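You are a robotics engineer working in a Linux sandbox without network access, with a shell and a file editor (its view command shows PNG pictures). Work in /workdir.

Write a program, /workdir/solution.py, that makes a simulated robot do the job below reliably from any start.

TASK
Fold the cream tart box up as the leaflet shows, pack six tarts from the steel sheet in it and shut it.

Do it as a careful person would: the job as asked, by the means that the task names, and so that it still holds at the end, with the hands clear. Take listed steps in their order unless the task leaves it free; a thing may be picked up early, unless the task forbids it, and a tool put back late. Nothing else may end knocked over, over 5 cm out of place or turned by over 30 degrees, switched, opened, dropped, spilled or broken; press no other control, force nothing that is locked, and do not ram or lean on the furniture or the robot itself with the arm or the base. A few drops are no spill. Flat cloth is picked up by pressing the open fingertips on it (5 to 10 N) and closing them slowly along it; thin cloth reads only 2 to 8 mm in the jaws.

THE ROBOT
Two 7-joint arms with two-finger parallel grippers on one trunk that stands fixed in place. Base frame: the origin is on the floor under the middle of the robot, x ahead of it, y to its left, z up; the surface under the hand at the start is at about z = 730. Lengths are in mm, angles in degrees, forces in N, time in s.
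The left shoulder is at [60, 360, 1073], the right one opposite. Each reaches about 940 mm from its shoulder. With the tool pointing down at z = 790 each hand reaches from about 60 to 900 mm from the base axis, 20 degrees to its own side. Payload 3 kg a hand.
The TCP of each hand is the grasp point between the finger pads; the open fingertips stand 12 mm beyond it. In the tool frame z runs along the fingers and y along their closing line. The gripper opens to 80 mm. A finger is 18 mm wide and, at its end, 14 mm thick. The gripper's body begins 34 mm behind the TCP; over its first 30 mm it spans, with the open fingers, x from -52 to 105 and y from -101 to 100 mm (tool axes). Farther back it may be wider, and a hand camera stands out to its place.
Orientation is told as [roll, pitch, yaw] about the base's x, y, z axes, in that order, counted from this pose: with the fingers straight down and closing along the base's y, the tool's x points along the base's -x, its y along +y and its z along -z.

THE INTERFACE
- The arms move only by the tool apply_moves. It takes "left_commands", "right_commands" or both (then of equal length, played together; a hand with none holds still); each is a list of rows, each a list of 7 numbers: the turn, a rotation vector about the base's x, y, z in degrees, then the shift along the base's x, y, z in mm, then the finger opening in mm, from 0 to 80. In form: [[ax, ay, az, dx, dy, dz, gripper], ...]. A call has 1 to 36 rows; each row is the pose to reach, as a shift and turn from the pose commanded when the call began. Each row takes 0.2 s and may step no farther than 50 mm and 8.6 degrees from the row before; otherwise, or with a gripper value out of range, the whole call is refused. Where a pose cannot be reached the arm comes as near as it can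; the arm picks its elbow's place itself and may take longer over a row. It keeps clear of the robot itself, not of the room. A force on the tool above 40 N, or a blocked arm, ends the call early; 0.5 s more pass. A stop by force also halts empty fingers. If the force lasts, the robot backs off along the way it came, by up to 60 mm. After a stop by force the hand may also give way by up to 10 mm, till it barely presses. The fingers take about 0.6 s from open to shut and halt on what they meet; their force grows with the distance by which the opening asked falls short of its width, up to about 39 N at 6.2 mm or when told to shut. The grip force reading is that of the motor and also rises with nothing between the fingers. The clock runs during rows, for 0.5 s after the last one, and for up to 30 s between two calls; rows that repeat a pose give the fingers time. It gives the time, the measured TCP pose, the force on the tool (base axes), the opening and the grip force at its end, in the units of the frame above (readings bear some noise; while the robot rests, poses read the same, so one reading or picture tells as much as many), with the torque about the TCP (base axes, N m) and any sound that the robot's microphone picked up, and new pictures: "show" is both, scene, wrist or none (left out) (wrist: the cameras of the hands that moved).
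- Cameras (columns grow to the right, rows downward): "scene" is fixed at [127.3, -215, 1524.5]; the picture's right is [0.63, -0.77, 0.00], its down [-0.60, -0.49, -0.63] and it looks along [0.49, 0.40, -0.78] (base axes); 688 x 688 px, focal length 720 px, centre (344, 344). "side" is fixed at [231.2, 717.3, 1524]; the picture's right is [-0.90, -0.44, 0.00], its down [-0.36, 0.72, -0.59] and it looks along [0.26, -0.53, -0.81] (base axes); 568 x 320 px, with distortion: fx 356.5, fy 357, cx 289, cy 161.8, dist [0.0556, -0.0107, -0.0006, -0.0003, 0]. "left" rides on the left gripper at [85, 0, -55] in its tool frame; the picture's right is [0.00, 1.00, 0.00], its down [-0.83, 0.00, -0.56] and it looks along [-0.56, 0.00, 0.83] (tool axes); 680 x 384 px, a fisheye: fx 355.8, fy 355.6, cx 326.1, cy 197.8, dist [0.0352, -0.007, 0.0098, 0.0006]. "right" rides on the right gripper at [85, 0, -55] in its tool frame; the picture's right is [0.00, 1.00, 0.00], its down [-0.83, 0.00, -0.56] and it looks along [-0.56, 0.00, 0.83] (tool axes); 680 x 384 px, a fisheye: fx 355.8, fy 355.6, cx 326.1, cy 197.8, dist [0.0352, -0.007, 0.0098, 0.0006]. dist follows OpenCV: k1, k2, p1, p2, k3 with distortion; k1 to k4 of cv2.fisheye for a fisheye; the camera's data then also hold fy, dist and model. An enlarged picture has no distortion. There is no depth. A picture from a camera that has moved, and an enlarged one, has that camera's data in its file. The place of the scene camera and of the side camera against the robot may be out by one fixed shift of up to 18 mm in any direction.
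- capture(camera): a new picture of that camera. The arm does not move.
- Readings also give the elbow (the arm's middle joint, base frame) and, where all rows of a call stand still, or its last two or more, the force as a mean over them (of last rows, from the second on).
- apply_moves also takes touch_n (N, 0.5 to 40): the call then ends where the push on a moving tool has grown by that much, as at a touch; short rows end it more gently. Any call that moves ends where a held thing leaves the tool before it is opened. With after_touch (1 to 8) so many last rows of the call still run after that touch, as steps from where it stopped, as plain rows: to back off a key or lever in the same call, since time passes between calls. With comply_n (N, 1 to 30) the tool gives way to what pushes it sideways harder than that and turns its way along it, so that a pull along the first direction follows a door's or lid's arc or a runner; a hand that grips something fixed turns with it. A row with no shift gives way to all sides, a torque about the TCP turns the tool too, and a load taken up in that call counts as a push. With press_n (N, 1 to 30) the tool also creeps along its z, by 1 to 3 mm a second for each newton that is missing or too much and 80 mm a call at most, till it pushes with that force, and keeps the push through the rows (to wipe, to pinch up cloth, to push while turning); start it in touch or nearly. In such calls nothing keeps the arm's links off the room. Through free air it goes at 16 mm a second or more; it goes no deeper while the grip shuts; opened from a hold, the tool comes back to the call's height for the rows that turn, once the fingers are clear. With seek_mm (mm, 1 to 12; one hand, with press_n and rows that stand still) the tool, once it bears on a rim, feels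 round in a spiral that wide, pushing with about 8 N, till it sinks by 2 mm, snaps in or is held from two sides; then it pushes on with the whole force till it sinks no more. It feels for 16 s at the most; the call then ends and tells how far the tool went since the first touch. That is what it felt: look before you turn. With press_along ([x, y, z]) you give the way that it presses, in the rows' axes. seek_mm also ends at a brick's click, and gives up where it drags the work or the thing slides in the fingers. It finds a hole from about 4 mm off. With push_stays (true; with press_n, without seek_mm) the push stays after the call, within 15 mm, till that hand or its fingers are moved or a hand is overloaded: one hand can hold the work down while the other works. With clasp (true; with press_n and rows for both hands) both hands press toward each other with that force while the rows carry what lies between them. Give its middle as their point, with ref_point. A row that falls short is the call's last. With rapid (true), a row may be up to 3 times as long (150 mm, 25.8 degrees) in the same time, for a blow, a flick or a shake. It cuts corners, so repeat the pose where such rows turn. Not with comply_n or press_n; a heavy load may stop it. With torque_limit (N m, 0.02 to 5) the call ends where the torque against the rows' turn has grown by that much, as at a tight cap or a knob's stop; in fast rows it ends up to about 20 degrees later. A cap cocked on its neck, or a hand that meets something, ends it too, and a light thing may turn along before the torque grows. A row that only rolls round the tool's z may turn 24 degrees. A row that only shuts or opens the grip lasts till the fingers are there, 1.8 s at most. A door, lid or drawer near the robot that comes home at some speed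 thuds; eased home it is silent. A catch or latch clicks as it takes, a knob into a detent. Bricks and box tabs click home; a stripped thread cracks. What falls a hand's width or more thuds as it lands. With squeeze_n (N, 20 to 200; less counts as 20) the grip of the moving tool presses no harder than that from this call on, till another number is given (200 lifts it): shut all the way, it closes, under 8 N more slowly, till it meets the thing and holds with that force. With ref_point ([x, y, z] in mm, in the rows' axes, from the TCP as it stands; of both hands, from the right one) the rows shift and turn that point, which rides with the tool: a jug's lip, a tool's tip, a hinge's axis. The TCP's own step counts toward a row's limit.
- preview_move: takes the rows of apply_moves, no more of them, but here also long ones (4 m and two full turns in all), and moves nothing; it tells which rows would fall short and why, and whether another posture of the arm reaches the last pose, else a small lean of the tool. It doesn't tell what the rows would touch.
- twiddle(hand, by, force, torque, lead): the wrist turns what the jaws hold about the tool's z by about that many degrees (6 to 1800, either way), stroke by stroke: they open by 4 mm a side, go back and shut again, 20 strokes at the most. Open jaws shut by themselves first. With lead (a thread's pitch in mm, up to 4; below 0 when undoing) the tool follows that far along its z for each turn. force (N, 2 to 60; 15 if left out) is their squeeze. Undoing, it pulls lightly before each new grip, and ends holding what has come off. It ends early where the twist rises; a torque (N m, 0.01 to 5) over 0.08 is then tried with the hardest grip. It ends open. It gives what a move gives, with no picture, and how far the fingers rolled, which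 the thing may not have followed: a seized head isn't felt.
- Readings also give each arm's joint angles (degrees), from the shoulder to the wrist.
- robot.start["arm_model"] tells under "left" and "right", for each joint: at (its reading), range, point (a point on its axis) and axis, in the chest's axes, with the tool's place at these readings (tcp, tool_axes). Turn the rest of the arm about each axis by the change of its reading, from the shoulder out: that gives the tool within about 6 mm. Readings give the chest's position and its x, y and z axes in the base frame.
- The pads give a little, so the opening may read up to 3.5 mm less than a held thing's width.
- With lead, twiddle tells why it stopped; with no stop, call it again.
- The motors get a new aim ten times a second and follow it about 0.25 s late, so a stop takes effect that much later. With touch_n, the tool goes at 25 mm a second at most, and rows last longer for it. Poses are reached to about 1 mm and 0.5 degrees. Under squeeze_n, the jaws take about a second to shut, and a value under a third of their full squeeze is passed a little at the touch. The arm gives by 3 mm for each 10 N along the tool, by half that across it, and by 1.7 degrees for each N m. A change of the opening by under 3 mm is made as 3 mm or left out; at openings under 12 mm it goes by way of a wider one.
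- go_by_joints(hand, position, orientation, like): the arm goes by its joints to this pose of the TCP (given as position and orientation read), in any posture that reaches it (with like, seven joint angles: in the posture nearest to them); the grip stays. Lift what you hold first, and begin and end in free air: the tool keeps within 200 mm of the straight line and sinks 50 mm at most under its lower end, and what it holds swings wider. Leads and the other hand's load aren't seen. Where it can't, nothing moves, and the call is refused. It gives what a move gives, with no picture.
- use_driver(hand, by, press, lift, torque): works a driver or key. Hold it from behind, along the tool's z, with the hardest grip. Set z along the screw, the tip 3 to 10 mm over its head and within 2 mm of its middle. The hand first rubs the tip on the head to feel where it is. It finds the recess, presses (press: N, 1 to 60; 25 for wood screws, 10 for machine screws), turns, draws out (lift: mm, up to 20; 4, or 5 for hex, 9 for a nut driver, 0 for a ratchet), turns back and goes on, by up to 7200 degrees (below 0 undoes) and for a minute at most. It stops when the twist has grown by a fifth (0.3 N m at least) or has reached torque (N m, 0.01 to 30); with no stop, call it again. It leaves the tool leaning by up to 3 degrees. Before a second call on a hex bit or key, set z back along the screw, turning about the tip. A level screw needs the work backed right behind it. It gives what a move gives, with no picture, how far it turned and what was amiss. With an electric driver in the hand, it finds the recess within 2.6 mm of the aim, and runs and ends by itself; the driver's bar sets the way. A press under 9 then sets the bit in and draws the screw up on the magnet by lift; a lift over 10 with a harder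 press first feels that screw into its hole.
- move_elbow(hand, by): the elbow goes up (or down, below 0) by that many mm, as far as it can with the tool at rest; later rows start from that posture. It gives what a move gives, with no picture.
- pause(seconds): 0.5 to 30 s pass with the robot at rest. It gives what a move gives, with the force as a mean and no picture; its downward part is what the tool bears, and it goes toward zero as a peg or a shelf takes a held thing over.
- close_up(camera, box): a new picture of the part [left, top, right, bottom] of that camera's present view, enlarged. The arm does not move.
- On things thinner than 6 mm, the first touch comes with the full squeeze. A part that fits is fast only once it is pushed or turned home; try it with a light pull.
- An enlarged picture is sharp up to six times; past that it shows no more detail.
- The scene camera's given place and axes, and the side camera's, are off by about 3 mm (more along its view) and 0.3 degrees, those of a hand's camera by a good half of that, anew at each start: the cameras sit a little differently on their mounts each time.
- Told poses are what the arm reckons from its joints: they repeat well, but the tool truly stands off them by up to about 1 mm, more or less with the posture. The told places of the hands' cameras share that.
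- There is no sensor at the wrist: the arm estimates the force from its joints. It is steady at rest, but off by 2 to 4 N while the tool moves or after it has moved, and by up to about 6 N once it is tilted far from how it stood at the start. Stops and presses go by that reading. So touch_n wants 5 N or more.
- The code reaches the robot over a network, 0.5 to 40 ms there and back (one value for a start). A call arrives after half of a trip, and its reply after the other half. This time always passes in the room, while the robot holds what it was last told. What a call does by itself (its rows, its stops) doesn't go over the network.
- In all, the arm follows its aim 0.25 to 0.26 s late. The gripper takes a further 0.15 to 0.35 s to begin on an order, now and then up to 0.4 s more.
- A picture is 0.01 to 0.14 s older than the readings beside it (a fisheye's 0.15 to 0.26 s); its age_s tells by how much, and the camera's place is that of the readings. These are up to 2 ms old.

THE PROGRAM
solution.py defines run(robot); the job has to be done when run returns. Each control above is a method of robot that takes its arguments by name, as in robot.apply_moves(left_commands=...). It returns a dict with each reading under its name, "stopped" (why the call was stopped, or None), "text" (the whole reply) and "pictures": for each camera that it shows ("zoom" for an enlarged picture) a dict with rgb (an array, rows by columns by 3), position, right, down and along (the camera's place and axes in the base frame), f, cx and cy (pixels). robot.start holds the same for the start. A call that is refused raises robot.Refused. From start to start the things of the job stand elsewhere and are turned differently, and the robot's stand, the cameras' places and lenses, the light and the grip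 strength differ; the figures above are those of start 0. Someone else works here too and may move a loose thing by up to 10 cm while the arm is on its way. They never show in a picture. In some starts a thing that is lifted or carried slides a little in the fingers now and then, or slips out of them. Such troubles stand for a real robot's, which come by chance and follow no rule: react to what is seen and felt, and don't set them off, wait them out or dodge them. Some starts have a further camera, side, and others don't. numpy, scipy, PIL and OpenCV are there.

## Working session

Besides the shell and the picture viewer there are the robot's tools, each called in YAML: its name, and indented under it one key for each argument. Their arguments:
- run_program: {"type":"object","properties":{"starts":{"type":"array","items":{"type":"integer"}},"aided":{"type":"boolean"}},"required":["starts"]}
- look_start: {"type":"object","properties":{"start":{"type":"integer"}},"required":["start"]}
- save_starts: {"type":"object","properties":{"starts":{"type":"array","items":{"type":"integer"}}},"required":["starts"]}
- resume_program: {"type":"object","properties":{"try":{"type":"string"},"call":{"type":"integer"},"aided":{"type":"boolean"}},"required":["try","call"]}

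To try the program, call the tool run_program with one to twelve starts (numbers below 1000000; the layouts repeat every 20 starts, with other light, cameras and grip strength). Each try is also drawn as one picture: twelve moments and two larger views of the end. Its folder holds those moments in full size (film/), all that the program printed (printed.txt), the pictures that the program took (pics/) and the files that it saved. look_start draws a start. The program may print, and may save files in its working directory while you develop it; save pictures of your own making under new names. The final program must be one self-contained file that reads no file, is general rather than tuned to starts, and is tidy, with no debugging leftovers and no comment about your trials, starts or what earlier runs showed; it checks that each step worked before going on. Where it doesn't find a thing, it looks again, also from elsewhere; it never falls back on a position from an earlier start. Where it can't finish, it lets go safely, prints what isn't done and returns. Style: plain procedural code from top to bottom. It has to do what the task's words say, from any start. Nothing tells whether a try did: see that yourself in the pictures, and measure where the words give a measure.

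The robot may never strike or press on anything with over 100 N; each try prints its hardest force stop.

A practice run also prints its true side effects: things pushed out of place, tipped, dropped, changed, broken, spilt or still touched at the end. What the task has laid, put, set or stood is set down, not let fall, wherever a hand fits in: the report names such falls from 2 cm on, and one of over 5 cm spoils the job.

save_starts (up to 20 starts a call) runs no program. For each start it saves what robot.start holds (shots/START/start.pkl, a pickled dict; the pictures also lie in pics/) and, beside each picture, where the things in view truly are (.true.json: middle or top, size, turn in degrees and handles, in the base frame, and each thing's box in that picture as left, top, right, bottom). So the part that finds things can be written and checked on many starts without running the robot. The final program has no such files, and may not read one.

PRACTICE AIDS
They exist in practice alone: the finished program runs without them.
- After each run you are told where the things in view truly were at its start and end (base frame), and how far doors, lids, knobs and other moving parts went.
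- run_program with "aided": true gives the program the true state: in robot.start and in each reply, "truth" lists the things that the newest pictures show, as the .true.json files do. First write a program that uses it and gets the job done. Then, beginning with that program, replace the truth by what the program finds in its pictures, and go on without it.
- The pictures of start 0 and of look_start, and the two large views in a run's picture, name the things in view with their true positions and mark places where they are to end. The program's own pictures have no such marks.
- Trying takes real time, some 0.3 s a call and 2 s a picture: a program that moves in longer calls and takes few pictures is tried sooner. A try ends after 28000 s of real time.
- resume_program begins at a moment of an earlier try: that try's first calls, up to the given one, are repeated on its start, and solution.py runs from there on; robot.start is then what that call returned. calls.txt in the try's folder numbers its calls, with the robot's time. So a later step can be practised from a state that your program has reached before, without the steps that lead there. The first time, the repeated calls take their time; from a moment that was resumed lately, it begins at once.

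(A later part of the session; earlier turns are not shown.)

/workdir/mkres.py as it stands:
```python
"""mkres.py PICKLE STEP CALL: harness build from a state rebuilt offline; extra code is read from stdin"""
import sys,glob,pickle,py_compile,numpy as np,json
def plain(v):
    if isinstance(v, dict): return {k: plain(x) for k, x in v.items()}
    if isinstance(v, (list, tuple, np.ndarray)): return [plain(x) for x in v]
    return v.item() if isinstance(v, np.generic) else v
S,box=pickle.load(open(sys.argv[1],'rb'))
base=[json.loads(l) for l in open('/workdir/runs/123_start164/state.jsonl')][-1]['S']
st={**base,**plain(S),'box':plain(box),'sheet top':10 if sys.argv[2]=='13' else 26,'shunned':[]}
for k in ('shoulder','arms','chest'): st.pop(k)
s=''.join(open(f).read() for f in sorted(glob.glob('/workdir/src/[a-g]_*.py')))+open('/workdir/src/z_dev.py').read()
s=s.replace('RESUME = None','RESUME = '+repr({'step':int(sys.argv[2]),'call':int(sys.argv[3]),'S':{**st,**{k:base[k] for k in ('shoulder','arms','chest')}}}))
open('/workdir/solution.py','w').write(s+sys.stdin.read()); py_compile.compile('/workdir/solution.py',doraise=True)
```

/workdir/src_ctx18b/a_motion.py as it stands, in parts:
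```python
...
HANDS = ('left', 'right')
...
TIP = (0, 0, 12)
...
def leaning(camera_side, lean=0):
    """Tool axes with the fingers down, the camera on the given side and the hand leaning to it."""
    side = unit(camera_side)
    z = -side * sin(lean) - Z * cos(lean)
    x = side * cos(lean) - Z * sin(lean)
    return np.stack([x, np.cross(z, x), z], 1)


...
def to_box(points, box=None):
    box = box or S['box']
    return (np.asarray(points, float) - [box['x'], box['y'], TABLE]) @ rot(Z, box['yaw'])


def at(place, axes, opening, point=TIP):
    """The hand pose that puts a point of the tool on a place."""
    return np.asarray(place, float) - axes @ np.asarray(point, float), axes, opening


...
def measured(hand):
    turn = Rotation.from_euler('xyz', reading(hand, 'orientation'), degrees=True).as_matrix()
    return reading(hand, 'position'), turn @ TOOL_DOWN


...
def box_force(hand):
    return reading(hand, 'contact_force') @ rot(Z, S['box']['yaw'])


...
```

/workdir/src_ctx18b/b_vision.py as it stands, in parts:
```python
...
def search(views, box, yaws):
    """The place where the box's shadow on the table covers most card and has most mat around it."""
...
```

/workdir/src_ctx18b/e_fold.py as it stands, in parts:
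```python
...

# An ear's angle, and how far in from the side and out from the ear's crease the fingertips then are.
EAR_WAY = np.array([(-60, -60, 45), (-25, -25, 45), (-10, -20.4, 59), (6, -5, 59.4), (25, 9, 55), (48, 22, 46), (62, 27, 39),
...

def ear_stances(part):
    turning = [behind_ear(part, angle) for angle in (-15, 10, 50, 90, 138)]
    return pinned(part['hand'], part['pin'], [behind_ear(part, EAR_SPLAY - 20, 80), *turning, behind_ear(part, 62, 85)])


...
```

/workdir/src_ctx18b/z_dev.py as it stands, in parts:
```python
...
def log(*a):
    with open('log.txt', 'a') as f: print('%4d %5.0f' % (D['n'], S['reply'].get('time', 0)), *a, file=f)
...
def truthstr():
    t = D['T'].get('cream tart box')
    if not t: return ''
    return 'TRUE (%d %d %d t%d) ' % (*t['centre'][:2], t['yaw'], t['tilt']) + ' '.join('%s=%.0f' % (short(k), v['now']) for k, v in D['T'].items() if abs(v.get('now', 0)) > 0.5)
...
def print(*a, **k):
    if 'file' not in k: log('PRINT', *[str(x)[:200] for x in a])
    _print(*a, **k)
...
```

View /tmp/s.png

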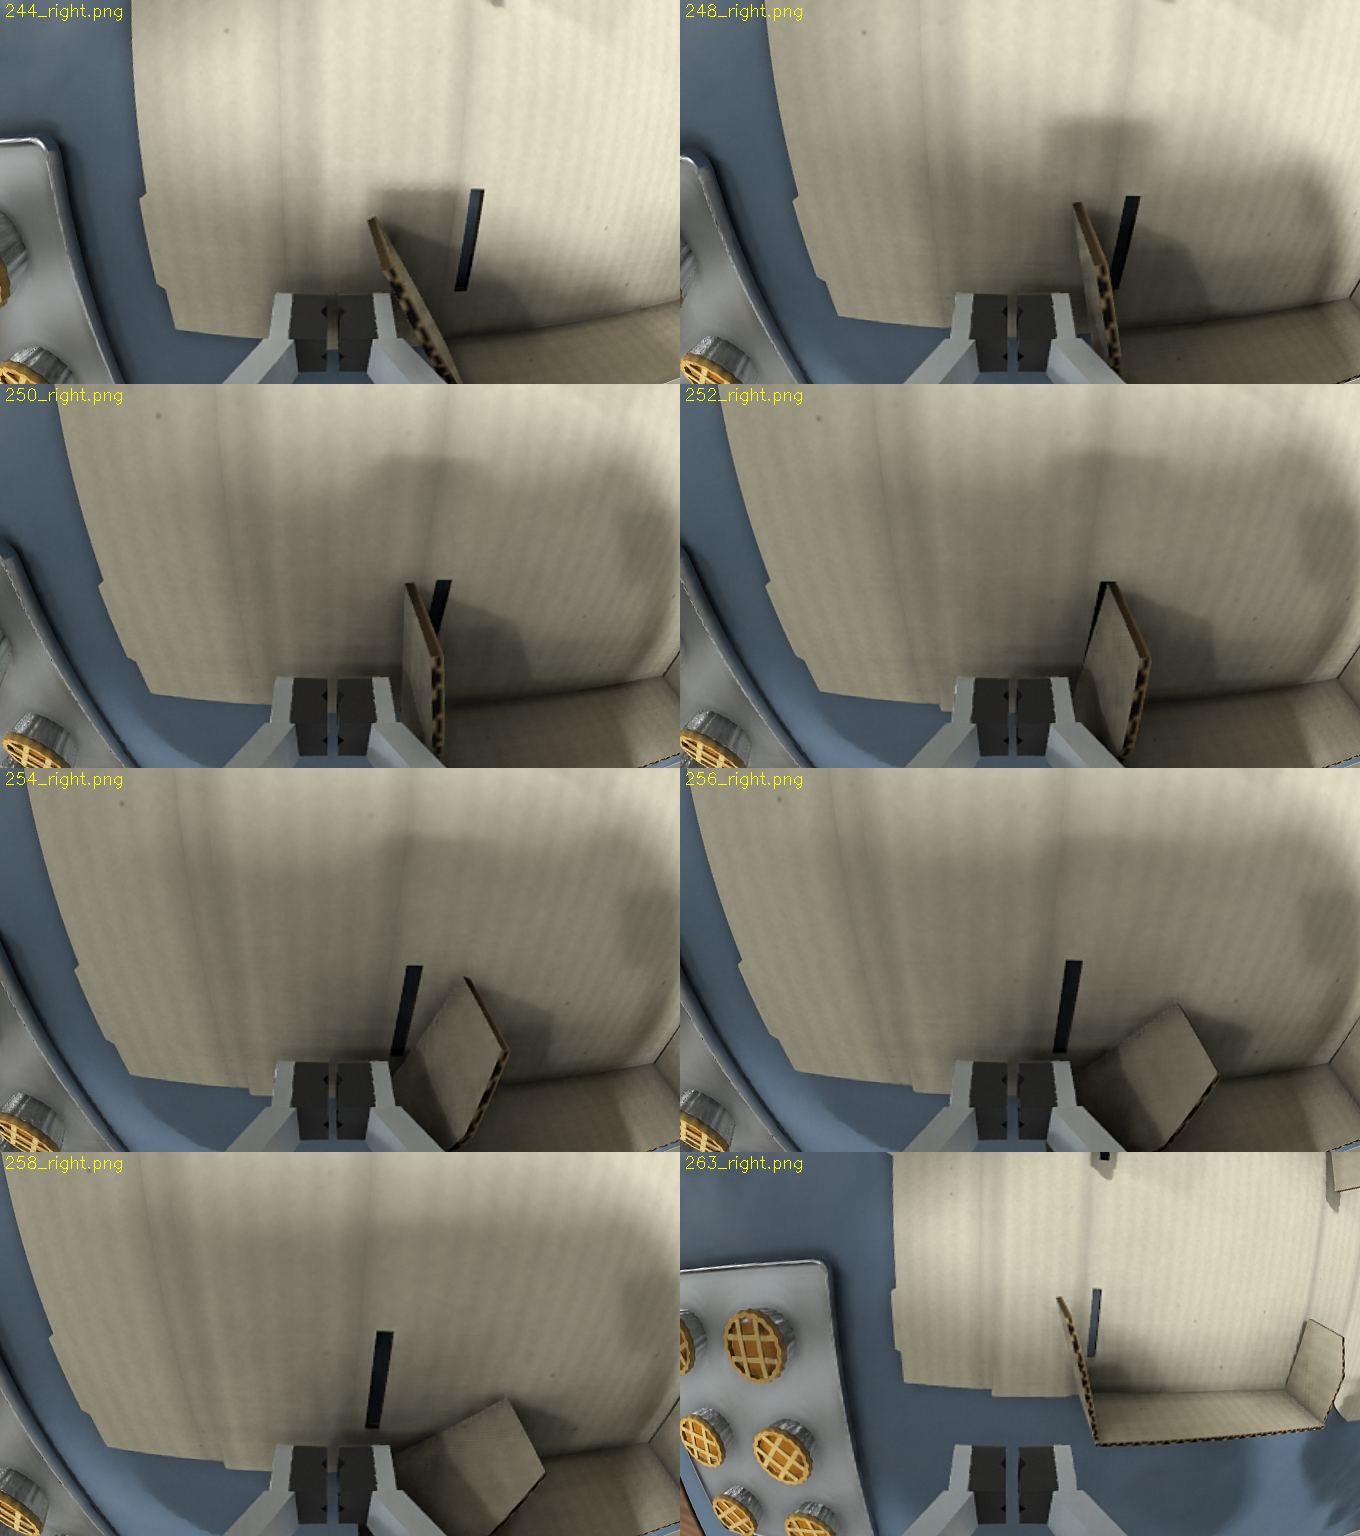

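```bash
cd /workdir; for d in runs/127_* runs/133_* runs/134_*; do grep -H . $d/printed.txt | grep -v 'folded, packed' | cut -c6-130; done; grep -h '!! stopped' runs/1[0-2]?_*/log.txt | wc -l; python3 - <<'E'
import glob,re,collections
C=collections.Counter(); n=0
for f in sorted(glob.glob('/workdir/runs/1[1-2]?_*/log.txt')):
    step=None; L=open(f).read().splitlines(); n+=1
    for l in L:
        m=re.search(r'STEP (\d+ .*)',l)
        if m: step=m[1]; C[step,'N']+=1
        if '!! stopped' in l and 'force on the tool' in l: C[step,re.search(r'row \d+ \(\w+',l)[0]]+=1
for k in sorted(C,key=lambda k:(int(k[0].split()[0]),k[1])): print(k,C[k])
E
```

```text
127_start1001/printed.txt:Trouble: the box seems to have moved
127_start1002/printed.txt:Trouble: stopped in row 21 (left hand): the force on the tool passed its limit at 40 N (the reading
127_start1002/printed.txt:Trouble: stopped in row 7 (left hand): the force on the tool passed its limit at 40 N (the readings
127_start1003/printed.txt:Trouble: a hand fell short of its aim
127_start1004/printed.txt:Trouble: stopped in row 7 (left hand): the force on the tool passed its limit at 40 N (the readings
127_start1004/printed.txt:Trouble: stopped in row 7 (left hand): the force on the tool passed its limit at 42 N (the readings
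127_start1004/printed.txt:Trouble: stopped in row 6 (left hand): the force on the tool passed its limit at 45 N (the readings
127_start1004/printed.txt:Trouble: stopped in row 7 (left hand): the force on the tool passed its limit at 43 N (the readings
127_start1004/printed.txt:Trouble: stopped in row 7 (left hand): the force on the tool passed its limit at 46 N (the readings
127_start1004/printed.txt:Stopped: the lid is not shut
127_start1004/printed.txt:Not done: shutting the lid
127_start1005/printed.txt:Trouble: stopped in row 23 (left hand): the force on the tool passed its limit at 40 N (the reading
127_start1006/printed.txt:Trouble: the tart is not where it was seen
127_start1008/printed.txt:Trouble: stopped in row 7 (left hand): the force on the tool passed its limit at 40 N (the readings
127_start1008/printed.txt:Trouble: stopped in row 7 (left hand): the force on the tool passed its limit at 40 N (the readings
127_start1009/printed.txt:Trouble: stopped in row 5 (left hand): the force on the tool passed its limit at 40 N (the readings
127_start1010/printed.txt:Trouble: stopped in row 22 (left hand): the force on the tool passed its limit at 40 N (the reading
133_start1013/printed.txt:Trouble: stopped in row 12 (left hand): the force on the tool passed its limit at 40 N (the reading
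133_start1018/printed.txt:Trouble: stopped in row 7 (left hand): the force on the tool passed its limit at 40 N (the readings
133_start1021/printed.txt:Trouble: the box seems to have moved
133_start1021/printed.txt:Trouble: another tart lies in the way of the fingers
134_start1025/printed.txt:Trouble: stopped in row 7 (left hand): the force on the tool passed its limit at 40 N (the readings
134_start1026/printed.txt:Trouble: stopped in row 11 (left hand): the force on the tool passed its limit at 40 N (the reading
134_start1028/printed.txt:Trouble: the arms have too little room here
134_start1028/printed.txt:Trouble: stopped in row 17 (left hand): the force on the tool passed its limit at 40 N (the reading
134_start1029/printed.txt:Trouble: stopped in row 18 (left hand): the force on the tool passed its limit at 40 N (the reading
134_start1029/printed.txt:Trouble: stopped in row 5 (left hand): the force on the tool passed its limit at 40 N (the readings
134_start1031/printed.txt:Trouble: another tart lies in the way of the fingers
134_start1033/printed.txt:Trouble: stopped in row 7 (left hand): the force on the tool passed its limit at 40 N (the readings
134_start1039/printed.txt:Trouble: the box seems to have moved
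134_start1039/printed.txt:Trouble: the box seems to have moved
134_start1039/printed.txt:Trouble: the box seems to have moved
134_start1039/printed.txt:Trouble: the box seems to have moved
134_start1039/printed.txt:Stopped: the front wall is not locked
134_start1039/printed.txt:Not done: front wall, left wing, right wing, tuck, back wall, packing the tarts, shutting the lid, 
383
('0 survey ', 'N') 24
('0 finding the blank and the tarts', 'N') 12
('1 do_flap left side', 'N') 24
('1 left side', 'N') 12
('1 left side', 'row 18 (right') 1
('1 do_flap left side', 'row 22 (right') 1
('2 do_flap right side', 'N') 24
('2 right side', 'N') 12
('2 right side', 'row 4 (right') 1
('3 do_ear right back ear', 'N') 25
('3 right back ear', 'N') 12
('4 do_ear left back ear', 'N') 22
('4 left back ear', 'N') 12
('5 do_ear right front ear', 'N') 23
('5 right front ear', 'N') 12
('5 right front ear', 'row 12 (left') 2
('5 do_ear right front ear', 'row 5 (right') 8
('6 do_ear left front ear', 'N') 22
('6 left front ear', 'N') 12
('7 do_front ', 'N') 30
('7 front wall', 'N') 12
('7 do_front ', 'row 2 (left') 2
('7 front wall', 'row 2 (left') 2
('7 do_front ', 'row 3 (left') 3
('7 do_front ', 'row 3 (right') 2
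('8 do_flap left wing', 'N') 26
('8 left wing', 'N') 13
('8 do_flap left wing', 'row 21 (left') 1
('8 left wing', 'row 5 (left') 1
('9 do_flap right wing', 'N') 19
('9 right wing', 'N') 12
('10 do_flap tuck', 'N') 19
('10 tuck', 'N') 12
('10 tuck', 'row 23 (left') 1
('10 tuck', 'row 6 (left') 1
('10 do_flap tuck', 'row 7 (left') 1
('11 do_back ', 'N') 19
('11 back wall', 'N') 12
('11 do_back ', 'row 5 (left') 1
('12 do_tarts ', 'N') 19
('12 packing the tarts', 'N') 12
('12 do_tarts ', 'row 3 (right') 1
('13 do_lid ', 'N') 19
('13 shutting the lid', 'N') 12
('13 shutting the lid', 'row 6 (left') 1
('13 shutting the lid', 'row 7 (left') 1
```

```bash
cd /workdir; cat > t19f.py <<'E'
import sys,glob
for d in sorted(sum((glob.glob('runs/%s_*'%r) for r in sys.argv[1:]),[])):
    C=[l.split() for l in open(d+'/calls.txt') if l.split()[0].isdigit()]
    out=[]
    for i,c in enumerate(C):
        if c[-1]=='preview_move':
            n=0; p=''
            for j in range(i+1,len(C)):
                if C[j][-1] in('capture','preview_move'): break
                n+=1
                if C[j][-1]=='pause': p='p%d'%round(float(C[j][1])-float(C[j-1][1])-0.5)
            out.append('%d%s'%(n,p))
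    print(d[5:],' '.join(out))
E
python3 t19f.py 127 133 134; grep -B6 -A3 'stopped in row [567] (left' runs/12[0-6]_*/log.txt | grep -v ' fit ' | cut -c1-200 | head -60
```

```text
127_start1000 18p20 20p20 11p8 12p8 11p8 12p8 11p8 29 18p12 21p12 18p12 16p8 17p10
127_start1001 18p20 20p20 21p20 12p8 11p8 11p8 12p8 12p8 30 19p12 20p12 19p12 16p8 18p10
127_start1002 18 22p20 20p20 12p8 11p8 12p8 12p8 28 10 19p12 18p12 19p12 16p8 18p10
127_start1003 19p20 12 21p20 11p8 12p8 12p8 12p8 28 18p12 19p12 21p12 18p12 16p8 17p10
127_start1004 19p20 22p20 12p8 11p8 12p8 11p8 30 19p12 10 19p12 21p12 19p12 16p8 18p10 15 16 16 16 16p10 17p10 16p10
127_start1005 18p20 20 22p20 12p8 11p8 12p8 11p8 29 18p12 19p12 19p12 16p8 18p10
127_start1006 19p20 19p20 19p20 12p8 11p8 12p8 11p8 30 21 18p12 19p12 20p12 16p8 18p10
127_start1007 19p20 22p20 12p8 11p8 12p8 11p8 30 18p12 21p12 19p12 16p8 17p10
127_start1008 19p20 21p20 11p8 11p8 12p8 12p8 28 18p12 18p12 21p12 10 10 18p12 16p8 18p10
127_start1009 18p20 10 18p20 21p20 12p8 11p8 12p8 12p8 28 31 19p12 19p12 19p12 16p8 18p10
127_start1010 19 21p20 20p20 12p8 11p8 12p8 12p8 30 19p12 21p12 18p12 19p12 16p8 18p10
127_start1011 18p20 19p20 20p20 12p8 11p8 12p8 11p8 30 19p12 21p12 18p12 16p8 18p10
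133_start1012 18p20 19p20 19p20 11p8 11p8 12p8 12p8 28 32 19p12 21p12 19p12 16p8 17p10
133_start1013 20p20 20p20 12p8 11p8 11 12p8 11p8 28 30 19p12 21p12 19p12 16p8 17p10
133_start1014 20p20 19p20 20p20 12p8 11p8 12p8 11p8 29 28 29 31 18p12 19p12 19p12 16p8 18p10
133_start1015 18p20 21p20 12p8 12p8 12p8 11p8 28 19p12 18p12 20p12 19p12 16p8 18p10
133_start1016 19p20 21p20 12p8 11p8 12p8 11p8 28 18p12 20p12 20p12 16p8 16p10
133_start1017 19p20 20p20 12p8 11p8 12p8 12p8 28 18p12 21p12 20p12 16p8 16p10
133_start1018 18p20 20p20 11p8 11p8 12p8 11p8 28 10 19p12 19p12 19p12 16p8 18p10
133_start1019 18p20 20p20 12p8 11p8 12p8 11p8 29 18p12 18p12 19p12 19p12 16p8 18p10
133_start1020 18p20 19p20 19p20 12p8 11p8 12p8 11p8 28 18p12 18p12 20p12 16p8 17p10
133_start1021 19p20 20p20 11p8 11p8 12p8 12p8 29 19p12 19p12 19p12 16p8 18p10
133_start1022 19p20 19p20 20p20 11p8 11p8 12p8 12p8 31 19p12 19p12 19p12 16p8 18p10
133_start1023 19p20 20p20 12p8 11p8 12p8 12p8 29 18p12 21p12 19p12 16p8 17p10
134_start1024 19p20 21p20 12p8 11p8 12p8 11p8 32 20p12 20p12 18p12 16p8 17p10
134_start1025 18p20 18p20 21p20 12p8 13p8 11p8 12p8 12p8 29 18p12 18p12 10 19p12 16p8 18p10
134_start1026 19p20 19p20 19p20 12p8 11p8 11 12p8 12p8 28 18p12 20p12 20p12 16p8 18p10
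134_start1027 21p20 19p20 20p20 11p8 11p8 12p8 11p8 28 19p12 21p12 18p12 16p8 17p10
134_start1028 19p20 21p20 4 12p8 12p8 12p8 11 12p8 29 18p12 21p12 19p12 19p12 16p8 18p10
134_start1029 19p20 20p20 12p8 11p8 12p8 12p8 30 18 10 22p12 18p12 19p12 16p8 18p10
134_start1030 18p20 20p20 20p20 12p8 11p8 12p8 11p8 32 19p12 21p12 18p12 19p12 16p8 18p10
134_start1031 19p20 20p20 12p8 11p8 12p8 11p8 32 18p12 21p12 19p12 16p8 17p10
134_start1032 18p20 19p20 20p20 12p8 11p8 12p8 12p8 28 30 18p12 21p12 19p12 16p8 17p10
134_start1033 19p20 19p20 21p20 12p8 11p8 12p8 11p8 31 19p12 19p12 21p12 19p12 8 16p8 16p10
134_start1034 19p20 19p20 20p20 19p20 12p8 12p8 12p8 11p8 28 18p12 19p12 19p12 16p8 18p10
134_start1039 19p20 19p20 18p20 12p8 11p8 12p8 11p8 29 29 29 29
runs/120_start43/log.txt- 396   819   located moved 0.9 (537.1 212.6 24.0) ls=89 rs=89 rbe=82 lbe=82 rfe=82 lfe=82 fw=89 wt=84 iw=95 lw=89 rw=89 tuck=68 | TRUE (537 213 24 t0) rbe=87 rs=89 lbe=90 ls=8
runs/120_start43/log.txt- 396   819 STEP 11 do_back 
runs/120_start43/log.txt- 396   819   room [20. 11.] 6
runs/120_start43/log.txt: 406   832    !! stopped in row 5 (left hand): the force on the tool passed its limit at 40 N (the readings are from after the stop); the commanded pose is now the mea []
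runs/120_start43/log.txt: 406   833 PRINT Trouble: stopped in row 5 (left hand): the force on the tool passed its limit at 40 N (the readings are from after the stop); the commanded pose is now the me
runs/120_start43/log.txt- 411   841   located moved 1.4 (538.0 213.6 24.0) ls=89 rs=89 rbe=82 lbe=82 rfe=82 lfe=82 fw=89 wt=84 iw=95 lw=89 rw=89 tuck=68 | TRUE (537 214 24 t0) rbe=87 rs=90 lbe=90 ls=8
--
runs/121_start156/log.txt- 354   718   located moved 1.8 (573.0 163.5 20.0) ls=89 lbe=86 lfe=86 rs=89 rbe=86 rfe=86 fw=89 wt=84 iw=95 lw=90 rw=90 | TRUE (573 164 20 t0) ls=89 lbe=88 lfe=90 lw=91 iw=93
runs/121_start156/log.txt- 354   718 STEP 10 do_flap tuck
runs/121_start156/log.txt- 354   718   room [20. 11.] 12
runs/121_start156/log.txt: 364   730    !! stopped in row 7 (left hand): the force on the tool passed its limit at 40 N (the readings are from after the stop); the commanded pose is now the mea []
runs/121_start156/log.txt: 364   732 PRINT Trouble: stopped in row 7 (left hand): the force on the tool passed its limit at 40 N (the readings are from after the stop); the commanded pose is now the m
runs/121_start156/log.txt- 371   743   located moved 1.9 (574.3 164.8 20.0) ls=89 lbe=86 lfe=86 rs=89 rbe=86 rfe=86 fw=89 wt=84 iw=95 lw=90 rw=90 | TRUE (574 166 20 t0) ls=89 lbe=88 lfe=90 lw=91 iw=93
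--
runs/123_start161/log.txt- 239   468   located moved 4.7 (571.2 363.8 90.1) ls=89 lbe=86 lfe=86 rs=89 rbe=86 rfe=86 fw=89 wt=84 iw=95 | TRUE (570 363 90 t0) ls=90 lbe=88 lfe=90 fw=89 rbe=91 rs=89 rfe=
runs/123_start161/log.txt- 239   468   room [17.  5.] 17
runs/123_start161/log.txt: 249   480    !! stopped in row 5 (left hand): the force on the tool passed its limit at 40 N (the readings are from after the stop); the commanded pose is now the mea []
runs/123_start161/log.txt: 249   481 PRINT Trouble: stopped in row 5 (left hand): the force on the tool passed its limit at 40 N (the readings are from after the stop); the commanded pose is now the m
runs/123_start161/log.txt- 256   492   located moved 2.2 (571.1 366.0 90.2) ls=89 lbe=86 lfe=86 rs=89 rbe=86 rfe=86 fw=89 wt=84 iw=95 | TRUE (570 365 90 t0) ls=90 lbe=88 lfe=90 fw=89 rbe=91 rs=89 rfe=
--
runs/123_start173/log.txt- 303   624   located moved 2.2 (523.3 199.2 20.1) ls=89 lbe=86 lfe=86 rs=89 rbe=86 rfe=86 fw=89 wt=84 iw=95 lw=90 rw=90 | TRUE (524 199 20 t0) fw=89 wt=85 lfe=90 iw=94 ls=89 
runs/123_start173/log.txt- 303   624 STEP 10 tuck
runs/123_start173/log.txt- 303   624   room [20. -4.] 12
runs/123_start173/log.txt: 313   635    !! stopped in row 6 (left hand): the force on the tool passed its limit at 40 N (the readings are from after the stop); the commanded pose is now the mea []
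runs/123_start173/log.txt: 313   637 PRINT Trouble: stopped in row 6 (left hand): the force on the tool passed its limit at 40 N (the readings are from after the stop); the commanded pose is now the m
runs/123_start173/log.txt- 320   648   located moved 3.6 (524.4 202.2 19.9) ls=89 lbe=86 lfe=86 rs=89 rbe=86 rfe=86 fw=89 wt=84 iw=95 lw=91 rw=89 | TRUE (525 202 20 t0) fw=89 wt=85 lfe=90 iw=94 ls=89 
```

```bash
cd /workdir; cat src/f_pack.py
```

```text
# ---------------------------------------------------------------- packing

TART_SPOTS = [(-47, 27, -45), (0, 27, 45), (47, 27, 45), (-47, -22, 45), (0, -22, 45), (47, -22, 45)]
TART_GRIP = 40


def over_spot(spot, z, opening=TART_GRIP):
    return at((spot[0], spot[1], z), rot(Z, spot[2]) @ leaning(-Y), opening)


def pack_stances():
    return [{'right': over_spot(spot, 7)} for spot in TART_SPOTS[::2] + TART_SPOTS[-1:]]


def in_box(tart):
    x, y, _ = to_box([*tart, TABLE])
    return abs(x) < 90 and abs(y) < 76


def look_at_tarts():
    """The tarts in the box and those outside it, looked for from further places while some are missing."""
    locate()
    views, (x, y), box = S['views'], S['sheet'][0], S['box']
    for pose in (above(x, y - 70, 250, 90), above(box['x'], box['y'], 220, 90), above(x - 30, y, 280, 0), above(x, y - 170, 280, 90)):
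        lift_to({'left': parked('left'), 'right': pose})
        views.append(snap('right'))
        tarts = gather_tarts(views)
        if len(tarts) >= 6:
            break
    return [tart for tart in tarts if in_box(tart)], [tart for tart in tarts if not in_box(tart)]


def finger_outline(pose):
    tcp, axes, opening = pose
    corners = [(across, side * (opening / 2 + out), 0) for across in (-9, 0, 9) for side in (-1, 1) for out in (0, 14)]
    return tcp + corners @ axes.T


def tart_distance(points, tarts):
    """How far points in the base frame keep from the rims of the tarts."""
    return min((np.linalg.norm(points[..., :2] - tart, axis=-1).min() for tart in tarts), default=999) - 21


def free_spot(inside):
    """A spot in the box, near a planned one if possible, where the tart and the fingers clear the walls and the tarts inside."""
    spots = lattice((-59, -36, -45), (59, 48, 45), (1, 1, 15)).reshape(-1, 3)
    fingers = placed(finger_outline(over_spot((0, 0, 0), 7, 45)), spots)[..., :2]
    room = ((83, 65) - abs(fingers - (0, 2))).min((1, 2))
    for tart in inside:
        room = np.min([room, np.linalg.norm(spots[:, :2] - tart, axis=1) - 42, np.linalg.norm(fingers - tart, axis=2).min(1) - 21], 0)
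    astray = np.min([0.05 * np.linalg.norm(spots - spot, axis=1) + 0.3 * order for order, spot in enumerate(TART_SPOTS)], 0)
    best = np.argmax(np.minimum(room, 1.5) + 3 * np.minimum(room, 0) - astray)
    if room[best] < -2.5:
        raise Unfinished('there is no room for another tart')
    return spots[best]


def next_pick(tarts, wanted):
    """A tart near the box, and a turn of the hand near the wanted one that clears the leaflet, the box and the rest."""
    def worth(choice):
        tart, yaw = choice
        tcp, axes, _ = pose = above(*tart, 9, yaw, 50)
        x, y, _ = to_box(finger_outline(pose)).T
        room = min(leaflet_distance(tcp + HAND_BODY @ axes.T).min() / 2, np.maximum(abs(x) - 98, -83 - y).min() / 2,
                   tart_distance(finger_outline(pose), [other for other in tarts if other is not tart]))
        return min(room, 8) - 0.02 * abs(yaw - wanted) + 0.07 * tart[1]

    return max(((tart, yaw) for tart in tarts for yaw in np.arange(-15, 166, 7.5)), key=worth)


def with_tart(poses, mm, **options):
    move('right', [opened(pose, S['aim']['right'][2]) for pose in poses], mm=mm, soft=4, **options)


def shows_pastry(view, points):
    return sample(view['warmth'], project(camera(view), points), 0) > 1.6


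def tart_is_held():
    """Whether the hand's camera sees pastry where the top of a held tart would be."""
    tcp, axes = measured('right')
    return shows_pastry(snap('right'), tcp + lattice((0, -14, 0), (14, 14, 0), (1, 1, 1))[:, :, 0] @ axes.T).mean() > 0.85


def check_tart():
    if not tart_is_held():
        raise Trouble('the tart has slipped')


def fingers_have_room(view, pose):
    """Whether no other tart lies under the open fingers. Beyond the mat colour does not tell: the wood there looks like pastry."""
    tcp, axes, _ = pose
    under = lattice((-11, 26, -1.5), (11, 42, -1.5), (1, 1, 1)).reshape(-1, 3)
    under = tcp + np.vstack([under, under * (1, -1, 1)]) @ axes.T
    others = [tart for tart in find_tarts(view) if np.linalg.norm(tart - tcp[:2]) > 20]
    return (np.mean(shows_pastry(view, under[None]) & (under[:, 1] > S['mat end'] + 20)) < 0.01
            and tart_distance(finger_outline(pose), others) > -1)


def close_lightly(width):
    """Close the fingers to about a width.

    They move by whole millimetres, and squeeze on by themselves if a thing halts them half a millimetre short of the
    opening asked. So that opening is chosen a little wider than where they will stand.
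    """
    gap = S['reply']['right_finger_gap']
    move('right', [S['aim']['right']], squeeze_n=200)
    move('right', [opened(S['aim']['right'], gap - np.ceil(gap - width - 0.2) + 0.35)], soft=4)
    pause(1)


def pick_tart(tart, yaw, grip):
    """Look at a tart from close by and take it so lightly that it keeps no dent. Gives the pose where it stood."""
    for _ in range(4):
        go({'right': above(*tart, 45, yaw, 50)}, 70)
        view = snap('right')
        nearest = min(find_tarts(view), key=lambda other: np.linalg.norm(other - tart), default=None)
        if nearest is None or in_box(nearest):
            raise Trouble('the tart is not where it was seen')
        off, tart = np.linalg.norm(nearest - tart), nearest
        if off < 7:
            break
    else:
        raise Trouble('the tart keeps moving')
    home = above(*tart, 9, yaw, 50)
    if not fingers_have_room(view, home):
        raise Trouble('another tart lies in the way of the fingers')
    move('right', [raised(home, 24), home], mm=8)
    close_lightly(grip)
    return home


def set_down(pose):
    with_tart([raised(pose, 5), pose], 6)
    move('right', [opened(pose, 45)] * 2)
    move('right', [opened(raised(pose, 68), 45)], mm=15)


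def pack_tart(tarts, spot, grip):
    """Carry a tart low over the table and the front wall into the box, or put it back if the box has moved."""
    over = world(over_spot(spot, 61))
    home = pick_tart(*next_pick(tarts, yaw_of('right', over)), grip)
    x, y, _ = to_box(home[0])
    ahead = world(at((np.clip(x, -60, 60), -125, 61), over_spot(spot, 7)[1], TART_GRIP))
    try:
        if y < -125:
            with_tart([raised(home, 28)], 6)
            with_tart([raised(ahead, -24), ahead], 20)
        else:
            with_tart([raised(home, 52)], 6)
        confirm_place()
        check_tart()
        with_tart([over], 15)
        confirm_place()
        for depth in (31, 43):
            check_tart()
            with_tart([raised(over, -depth)], 5, touch_n=8)
    except Trouble:
        aim = S['aim']['right']
        with_tart([raised(aim, over[0][2] - aim[0][2])], 10)
        if tart_is_held():
            with_tart([raised(home, 52)], 15)
            set_down(home)
        raise
    set_down(raised(over, -54))


# ---------------------------------------------------------------- shutting

def under_lid(angle, overlap):
    """The fingers behind the lid's far end while it swings up, with the back wall lagging behind it."""
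    wall, slope = np.interp(angle, [44, 98, 130], [33, 70, 90]), max(angle, 75)
    y = 76.5 + 45 * cos(wall) + 143 * cos(angle) + CARD / 2 * sin(angle) - overlap * cos(slope)
    z = 45 * sin(wall) + 143 * sin(angle) + CARD / 2 * (1 - cos(angle)) - overlap * sin(slope)
    return at((0, y, z), leaning(Y, 15), 60, TIP_FRONT)


def on_lid(ajar, lever, deeper=0, wall=90, lean=25):
    """The fingertips on top of the lid, at a distance from its crease, while it is ajar by an angle."""
    over = CARD / 2 + 9 * abs(sin(lean - ajar))
    y = 78.7 + 45 * cos(wall) - lever * cos(ajar) + over * sin(ajar)
    z = 1.4 + 45 * sin(wall) + lever * sin(ajar) + over * cos(ajar)
    return at((0, y, z - deeper), leaning(Y, lean), 60)


def lid_way():
    """Poses that swing the lid over the box.

    A lid whose crease is bent already is pushed near that crease, so that its wings do not come down on the ears.
    """
    wall, fold = S['box'].get('back wall', 0), S['box'].get('lid', 0)
    if fold > 35:
        wall, fold = min(wall, 55), min(fold, 55)
        way = [on_lid(180 - a - fold, 14, 0, a, np.interp(a, [55, 90], [40, 25])) for a in np.linspace(wall, 90, 10)]
        return [(way[0][0] + 30 * Y, *way[0][1:])] + way + [on_lid(38, lever) for lever in range(20, 51, 6)]
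    return ([under_lid(angle, np.interp(angle, [70, 100], [14, 20])) for angle in np.r_[28:101:4, 105:126:5]]
            + [on_lid(a, np.interp(a, [38, 52], [50, 112]), lean=np.interp(a, [38, 52], [25, 15])) for a in range(52, 37, -1)])


def on_front(y, z):
    return at((0, y, z), leaning(-Y, 35), 60)


def by_tuck(y, z, lean=20):
    return at((0, y, z), leaning(-Y, lean), 60, TIP_FRONT)


def shut_stances():
    return ([{'left': under_lid(angle, 14), 'right': on_front(-78, 43)} for angle in (28, 80, 125)]
            + [{'left': on_lid(38, 50), 'right': by_tuck(-105, 100)}, {'left': on_lid(12, 50), 'right': by_tuck(-58, 59)},
               {'left': on_lid(0, 50), 'right': at((0, -170, 110), leaning(-Y), 60)}])


def guide_tuck():
    """Bend the tuck in and lower the lid till the tuck is well behind the front wall; push on where it lands on that wall."""
    work('right', [on_front(-90, 54), by_tuck(-105, 72, 25), by_tuck(-105, 100)], mm=8)
    work('left', [on_lid(ajar, 50) for ajar in range(36, 21, -2)])
    work('right', [by_tuck(-55 - 27 * cos(angle), 100 - 27 * sin(angle)) for angle in range(0, 91, 6)], mm=8)
    angles = range(21, 6, -1)
    ys, zs = (np.interp(angles, [7, 12, 21], way) for way in ((-60, -58, -55), (56.5, 59, 72)))
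    move_both({'left': [world(on_lid(ajar, 50, 1)) for ajar in angles], 'right': [world(by_tuck(y, z)) for y, z in zip(ys, zs)]})
    for y in (-56, -52, -48, -44):
        if tip_height('left') > 60:
            work('right', [by_tuck(y, 56.5)] * 2, mm=2)
    work('right', [by_tuck(-80, 58)], mm=4)
    work('right', [at((0, -170, 110), leaning(-Y), 60)], mm=20)


def shut_lid():
    """Swing the lid over, guide its tuck in behind the front wall and press it home."""
    way = lid_way()
    hover({'left': raised(way[0], 130), 'right': on_front(-78, 75)}, 220, shut_stances())
    work('right', [on_front(-78, 56)], mm=10)
    work('right', [on_front(-78, 43)], mm=1.5)
    work('left', way[:1], mm=25)
    work('left', way[1:], mm=15)
    guide_tuck()
    if tip_height('left') < 60:
        work('left', [on_lid(ajar, 50, 3) for ajar in (6, 4, 2, 0)] + [on_lid(0, 50, 4)])
    if tip_height('left') > 52.5:
        raise Trouble('the tuck has not gone in')
    pause(10)
    work('left', [on_lid(0, 50, -10)], mm=2)
    work('left', [on_lid(0, 50, -100)], mm=20)


def push_needed():
    """How far the box has to go along its x to stand wholly on the table, as far as there is room."""
    pushes = np.arange(0, 81, 5)
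    points = to_world(lattice((-95, -80, 0), (95, 80, 0), (38, 40, 1)).reshape(-1, 3) + pushes[:, None, None] * X)
    return pushes[np.minimum(clearance(points), points[..., 0].min(1) - S['edge']).clip(max=10).argmax()]


def beside_box(push, z):
    return at((push - 93, 0, z), leaning(-X), 80, TIP_FRONT)


def push_box(by):
    """Push the shut box away from the table's edge with the open fingers."""
    lift_to({'left': parked('left')})
    hover({'right': beside_box(-12, 85)})
    work('right', [beside_box(-12, 20)], mm=15)
    work('right', [beside_box(by, 20), beside_box(by - 12, 20)], mm=5)
    x, y, _ = to_world(by * X)
    S['box'] = {**S['box'], 'x': x, 'y': y}
```

```bash
cd /workdir; python3 - <<'E'
p='src/e_fold.py'; s=open(p).read()
a=s.index("# An ear's angle, and how far in"); b=s.index("def ear_stances")
s=s[:a]+'''# An ear's angle, how far in from the side and out from the ear's crease the fingertips then are, and how high.
# They rise half way round, so that the finger's slanted flank cannot press the ear into the crease or the slot under it.
EAR_WAY = np.array([(-60, -60, 45, 14), (-25, -25, 45, 14), (-10, -20.4, 59, 14), (6, -5, 59.4, 14), (25, 9, 55, 14),
                    (48, 22, 46, 14), (62, 29, 37, 18), (74, 33, 28, 25), (86, 33.5, 19, 30), (105, 31, 8, 32),
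                    (120, 28, 5, 24), (135, 23.5, 6.1, 14), (143, 20.5, 3.7, 14)]).T
EAR_SPLAY = -13


def behind_ear(part, angle, z=None):
    """The nearly shut fingers behind an ear that is turned in by an angle."""
    inward, outward, height = (np.interp(angle, EAR_WAY[0], way) for way in EAR_WAY[1:])
    axes = leaning(-X, -part['x'] * np.interp(angle, [50, 90], [20, 0]))
    return at((part['x'] * (91.5 - inward), part['y'] * (73.5 + outward), z or height), axes, 4)


'''+s[b:]
open(p,'w').write(s)
E
cat > /tmp/x2.txt <<'E'
LAST = 6
TRIES = 1
def make_room(*a): pass
def tr(hand):
    S['robot'].capture(camera=hand)
    log(' tr', *[(h[0], to_box(measured(h)[0] + measured(h)[1] @ TIP).round(1).tolist(), box_force(h).round().tolist()) for h in HANDS], truthstr())
_p, _l = pause, lift_off
def pause(s): tr('right'); _p(s); tr('right')
def lift_off(*a): _l(*a); tr('right')
E
python3 mkres.py /tmp/s1039.pkl 6 196 < /tmp/x2.txt
```

```text
(no output)
```

resume_program:
  try: "134_start1039"
  call: 196
  aided: true

```text
start 1039: the program ran to its end; ended at 454 s after 21 calls; force stops 0; side effects: none; picture: runs/137_start1039/film.png
truly, at the start (base frame, mm): cream tart box middle [542.0, 249.0, 731.0], turned 26.0 degrees; tart middle [640.0, -107.0, 744.0], turned 172.0 degrees; cream tart box inside top [542.0, 251.0, 733.0], turned 26.0 degrees; tart middle [559.0, -43.0, 744.0], turned 97.0 degrees; tart middle [713.0, -98.0, 744.0], turned -138.0 degrees; tart middle [631.0, -34.0, 744.0], turned 147.0 degrees; tart middle [703.0, -25.0, 744.0], turned -163.0 degrees; tart middle [568.0, -117.0, 744.0], turned 122.0 degrees; cream tart box right side middle [645.0, 299.0, 731.0], turned to 0.0 degrees (shut 90.0, open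 0.0); cream tart box right back ear middle [602.0, 388.0, 731.0], turned to 0.0 degrees (shut 90.0, open 0.0); cream tart box back wall middle [499.0, 338.0, 731.0], turned to -0.0 degrees (shut 90.0, open 0.0); cream tart box right front ear middle [689.0, 208.0, 731.0], turned to -0.0 degrees (shut 90.0, open 0.0); cream tart box front wall middle [586.0, 160.0, 731.0], turned to -0.0 degrees (shut 90.0, open 0.0); cream tart box right lid wing middle [550.0, 471.0, 731.0], turned to 0.0 degrees (shut 90.0, open 0.0); cream tart box wall top middle [597.0, 137.0, 731.0], turned to -0.0 degrees (shut 90.0, open 0.0); cream tart box lid middle [458.0, 423.0, 731.0], turned to -0.0 degrees (shut 90.0, open 0.0)
truly, at the end (base frame, mm): cream tart box middle [464.0, 197.0, 732.0], turned 9.0 degrees; tart middle [640.0, -107.0, 744.0], turned 172.0 degrees; cream tart box inside top [463.0, 199.0, 733.0], turned 9.0 degrees; tart middle [559.0, -43.0, 744.0], turned 97.0 degrees; tart middle [713.0, -98.0, 744.0], turned -138.0 degrees; tart middle [631.0, -34.0, 744.0], turned 147.0 degrees; tart middle [703.0, -25.0, 744.0], turned -163.0 degrees; tart middle [568.0, -117.0, 744.0], turned 122.0 degrees; cream tart box left front ear middle [410.0, 112.0, 758.0], turned to 84.2 degrees (shut 90.0, open 0.0); cream tart box right front ear middle [543.0, 131.0, 759.0], turned to 80.1 degrees (shut 90.0, open 0.0); cream tart box left side middle [370.0, 182.0, 754.0], turned to 80.8 degrees (shut 90.0, open 0.0); cream tart box lid middle [433.0, 388.0, 731.0], turned to 0.1 degrees (shut 90.0, open 0.0); cream tart box front wall middle [480.0, 99.0, 732.0], turned to 0.0 degrees (shut 90.0, open 0.0); cream tart box right back ear middle [522.0, 281.0, 758.0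], turned to 89.3 degrees (shut 90.0, open 0.0); cream tart box wall top middle [484.0, 74.0, 732.0], turned to 0.1 degrees (shut 90.0, open 0.0); cream tart box lid flap middle [418.0, 477.0, 732.0], turned to 0.2 degrees (shut 90.0, open 0.0)
truly, parts that move: cream tart box right side turns from 90 (shut) to 0 (open) degrees: 0 at the start, 0 to 85.8 on the way, 79.8 at the end; cream tart box right back ear turns from 90 (shut) to 0 (open) degrees: 0 at the start, 0 to 89.3 on the way, 89.3 at the end; cream tart box back wall turns from 90 (shut) to 0 (open) degrees: -0 at the start, -0.1 to -0 on the way, -0.1 at the end; cream tart box right front ear turns from 90 (shut) to 0 (open) degrees: -0 at the start, -8.5 to 137.1 on the way, 80.1 at the end; cream tart box front wall turns from 90 (shut) to 0 (open) degrees: -0 at the start, -0 to -0 on the way, 0 at the end; cream tart box right lid wing turns from 90 (shut) to 0 (open) degrees: 0 at the start, 0 to 0.2 on the way, 0.2 at the end; cream tart box wall top turns from 90 (shut) to 0 (open) degrees: -0 at the start, -0 to 0.1 on the way, 0.1 at the end; cream tart box lid turns from 90 (shut) to 0 (open) degrees: -0 at the start, -0 to 0.1 on the way, 0.1 at the end
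The box is folded, packed and shut.
```

```bash
cd /workdir; d=runs/137_start1039; grep -v ' fit ' $d/log.txt | cut -c1-260 | head -50; python3 mkres.py /tmp/s1039.pkl 6 196 < /tmp/x1.txt
```

```text
 196   418 STEP 6 left front ear
 207   433  tr ('l', [64.7, 170.0, 3.1], [-6.0, -1.0, 18.0]) ('r', [68.5, -79.6, 14.4], [0.0, 0.0, 2.0]) TRUE (463 197 9 t0) rfe=84 rs=81 lbe=89 lfe=137 ls=80
 209   442  tr ('l', [64.8, 170.0, 3.1], [-6.0, -1.0, 18.0]) ('r', [68.6, -79.8, 14.5], [0.0, 0.0, 2.0]) TRUE (464 197 9 t0) rfe=84 rs=81 lbe=89 lfe=136 ls=80
 213   448  tr ('l', [64.3, 170.0, 90.0], [0.0, 0.0, 0.0]) ('r', [62.5, -111.0, 89.5], [1.0, 1.0, -0.0]) TRUE (464 197 9 t0) rfe=84 rs=81 lbe=89 lfe=80 ls=80
 217   454   located moved 0.4 (463.8 197.7 9.2) ls=79 rs=79 lbe=86 rbe=86 lfe=86 rfe=86 | TRUE (464 197 9 t0) rfe=84 rs=81 lbe=89 lfe=80 ls=80
 217   454 STEP 7 front wall
 217   454 PRINT The box is folded, packed and shut.
```

resume_program:
  try: "134_start1039"
  call: 196
  aided: true

```text
start 1039: the program ran to its end; ended at 449 s after 34 calls; force stops 0; side effects: none; picture: runs/138_start1039/film.png
truly, at the start (base frame, mm): cream tart box middle [542.0, 249.0, 731.0], turned 26.0 degrees; tart middle [640.0, -107.0, 744.0], turned 172.0 degrees; cream tart box inside top [542.0, 251.0, 733.0], turned 26.0 degrees; tart middle [559.0, -43.0, 744.0], turned 97.0 degrees; tart middle [713.0, -98.0, 744.0], turned -138.0 degrees; tart middle [631.0, -34.0, 744.0], turned 147.0 degrees; tart middle [703.0, -25.0, 744.0], turned -163.0 degrees; tart middle [568.0, -117.0, 744.0], turned 122.0 degrees; cream tart box right side middle [645.0, 299.0, 731.0], turned to 0.0 degrees (shut 90.0, open 0.0); cream tart box right back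 ear middle [602.0, 388.0, 731.0], turned to 0.0 degrees (shut 90.0, open 0.0); cream tart box back wall middle [499.0, 338.0, 731.0], turned to -0.0 degrees (shut 90.0, open 0.0); cream tart box right front ear middle [689.0, 208.0, 731.0], turned to -0.0 degrees (shut 90.0, open 0.0); cream tart box front wall middle [586.0, 160.0, 731.0], turned to -0.0 degrees (shut 90.0, open 0.0); cream tart box right lid wing middle [550.0, 471.0, 731.0], turned to 0.0 degrees (shut 90.0, open 0.0); cream tart box wall top middle [597.0, 137.0, 731.0], turned to -0.0 degrees (shut 90.0, open 0.0); cream tart box lid middle [458.0, 423.0, 731.0], turned to -0.0 degrees (shut 90.0, open 0.0)
truly, at the end (base frame, mm): cream tart box middle [464.0, 198.0, 732.0], turned 9.0 degrees; tart middle [640.0, -107.0, 744.0], turned 172.0 degrees; cream tart box inside top [463.0, 199.0, 733.0], turned 9.0 degrees; tart middle [559.0, -43.0, 744.0], turned 97.0 degrees; tart middle [713.0, -98.0, 744.0], turned -138.0 degrees; tart middle [631.0, -34.0, 744.0], turned 147.0 degrees; tart middle [703.0, -25.0, 744.0], turned -163.0 degrees; tart middle [568.0, -117.0, 744.0], turned 122.0 degrees; cream tart box left front ear middle [410.0, 112.0, 758.0], turned to 84.2 degrees (shut 90.0, open 0.0); cream tart box right front ear middle [545.0, 125.0, 758.0], turned to 66.4 degrees (shut 90.0, open 0.0); cream tart box left side middle [370.0, 182.0, 754.0], turned to 80.8 degrees (shut 90.0, open 0.0); cream tart box lid middle [433.0, 388.0, 732.0], turned to 0.0 degrees (shut 90.0, open 0.0); cream tart box front wall middle [480.0, 100.0, 732.0], turned to 0.0 degrees (shut 90.0, open 0.0); cream tart box wall top middle [484.0, 74.0, 732.0], turned to 0.1 degrees (shut 90.0, open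 0.0); cream tart box right back ear middle [521.0, 281.0, 758.0], turned to 89.3 degrees (shut 90.0, open 0.0); cream tart box lid flap middle [418.0, 477.0, 732.0], turned to 0.2 degrees (shut 90.0, open 0.0)
truly, parts that move: cream tart box right side turns from 90 (shut) to 0 (open) degrees: 0 at the start, 0 to 85.8 on the way, 82.3 at the end; cream tart box right back ear turns from 90 (shut) to 0 (open) degrees: 0 at the start, 0 to 89.3 on the way, 89.3 at the end; cream tart box back wall turns from 90 (shut) to 0 (open) degrees: -0 at the start, -0.1 to 0.3 on the way, -0 at the end; cream tart box right front ear turns from 90 (shut) to 0 (open) degrees: -0 at the start, -8.5 to 131.5 on the way, 66.4 at the end; cream tart box front wall turns from 90 (shut) to 0 (open) degrees: -0 at the start, -0 to -0 on the way, 0 at the end; cream tart box right lid wing turns from 90 (shut) to 0 (open) degrees: 0 at the start, 0 to 0.2 on the way, 0.2 at the end; cream tart box wall top turns from 90 (shut) to 0 (open) degrees: -0 at the start, -0 to 0.1 on the way, 0.1 at the end; cream tart box lid turns from 90 (shut) to 0 (open) degrees: -0 at the start, -0 to 0.1 on the way, 0 at the end
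The box is folded, packed and shut.
```

```bash
cd /workdir; cp old/solution_run134.py solution.py; d=runs/138_start1039; grep -v ' fit ' $d/log.txt | cut -c1-260 | head -50
```

```text
 196   418 STEP 6 left front ear
 206   429  tr ('l', [64.6, 169.8, 3.1], [-7.0, 0.0, 19.0]) ('r', [125.2, -118.8, 14.8], [1.0, 1.0, 0.0]) TRUE (463 197 9 t0) rfe=84 rs=81 lbe=89 lfe=-8 ls=86
 208   432  tr ('l', [64.6, 169.8, 3.1], [-7.0, 0.0, 18.0]) ('r', [63.2, -112.4, 17.9], [1.0, -0.0, 0.0]) TRUE (463 197 9 t0) rfe=84 rs=81 lbe=89 lfe=62 ls=86
 210   433  tr ('l', [64.7, 169.8, 3.1], [-7.0, 0.0, 18.0]) ('r', [59.8, -105.2, 23.5], [1.0, -2.0, -1.0]) TRUE (463 197 9 t0) rfe=84 rs=81 lbe=89 lfe=71 ls=86
 212   434  tr ('l', [64.7, 169.8, 3.1], [-7.0, 0.0, 18.0]) ('r', [58.2, -98.0, 28.1], [1.0, -0.0, -0.0]) TRUE (463 197 9 t0) rfe=84 rs=81 lbe=89 lfe=80 ls=86
 214   434  tr ('l', [64.6, 169.8, 3.1], [-6.0, -0.0, 17.0]) ('r', [58.4, -91.1, 31.3], [2.0, -1.0, -1.0]) TRUE (463 197 9 t0) rfe=84 rs=81 lbe=89 lfe=90 ls=86
 216   435  tr ('l', [64.7, 169.8, 3.1], [-7.0, 0.0, 18.0]) ('r', [59.3, -85.4, 31.5], [-0.0, -3.0, 1.0]) TRUE (463 197 9 t0) rfe=84 rs=81 lbe=89 lfe=101 ls=84
 218   436  tr ('l', [64.8, 169.8, 3.1], [-7.0, 0.0, 19.0]) ('r', [61.3, -81.1, 30.5], [-0.0, -1.0, 3.0]) TRUE (463 197 9 t0) rfe=84 rs=81 lbe=89 lfe=111 ls=83
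 220   437  tr ('l', [64.8, 169.8, 3.1], [-6.0, 0.0, 18.0]) ('r', [62.5, -77.7, 28.3], [-3.0, -0.0, 8.0]) TRUE (464 197 9 t0) rfe=84 rs=81 lbe=89 lfe=120 ls=84
 222   438  tr ('l', [64.8, 169.8, 3.1], [-7.0, 1.0, 20.0]) ('r', [66.4, -79.6, 18.1], [1.0, -0.0, 1.0]) TRUE (464 197 9 t0) rfe=84 rs=81 lbe=89 lfe=132 ls=82
 226   444  tr ('l', [64.5, 170.0, 89.5], [1.0, -1.0, 0.0]) ('r', [62.7, -110.5, 90.3], [-2.0, 1.0, -1.0]) TRUE (464 198 9 t0) rfe=84 rs=81 lbe=89 lfe=66 ls=82
 230   449   located moved 0.3 (463.7 197.6 9.2) ls=81 rs=79 lbe=86 rbe=86 lfe=86 rfe=86 | TRUE (464 198 9 t0) rfe=84 rs=81 lbe=89 lfe=66 ls=82
 230   449 STEP 7 front wall
 230   449 PRINT The box is folded, packed and shut.
```

```bash
cd /workdir; python3 - <<'E'
p='src/e_fold.py'; s=open(p).read()
old=s[s.index("(86, 33.5, 19, 30)"):s.index("(135, 23.5")]
s=s.replace(old,"(86, 33.5, 19, 30), (100, 33, 9, 32),\n                    (110, 32.5, 15.7, 14), (120, 29, 11.5, 14), ")
open(p,'w').write(s)
E
sed -n '/^# An ear.s angle/,/^EAR_SPLAY/p' src/e_fold.py; python3 mkres.py /tmp/s1039.pkl 6 196 < /tmp/x2.txt
```

```text
# An ear's angle, how far in from the side and out from the ear's crease the fingertips then are, and how high.
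# They rise half way round, so that the finger's slanted flank cannot press the ear into the crease or the slot under it.
EAR_WAY = np.array([(-60, -60, 45, 14), (-25, -25, 45, 14), (-10, -20.4, 59, 14), (6, -5, 59.4, 14), (25, 9, 55, 14),
                    (48, 22, 46, 14), (62, 29, 37, 18), (74, 33, 28, 25), (86, 33.5, 19, 30), (100, 33, 9, 32),
                    (110, 32.5, 15.7, 14), (120, 29, 11.5, 14), (135, 23.5, 6.1, 14), (143, 20.5, 3.7, 14)]).T
EAR_SPLAY = -13
```

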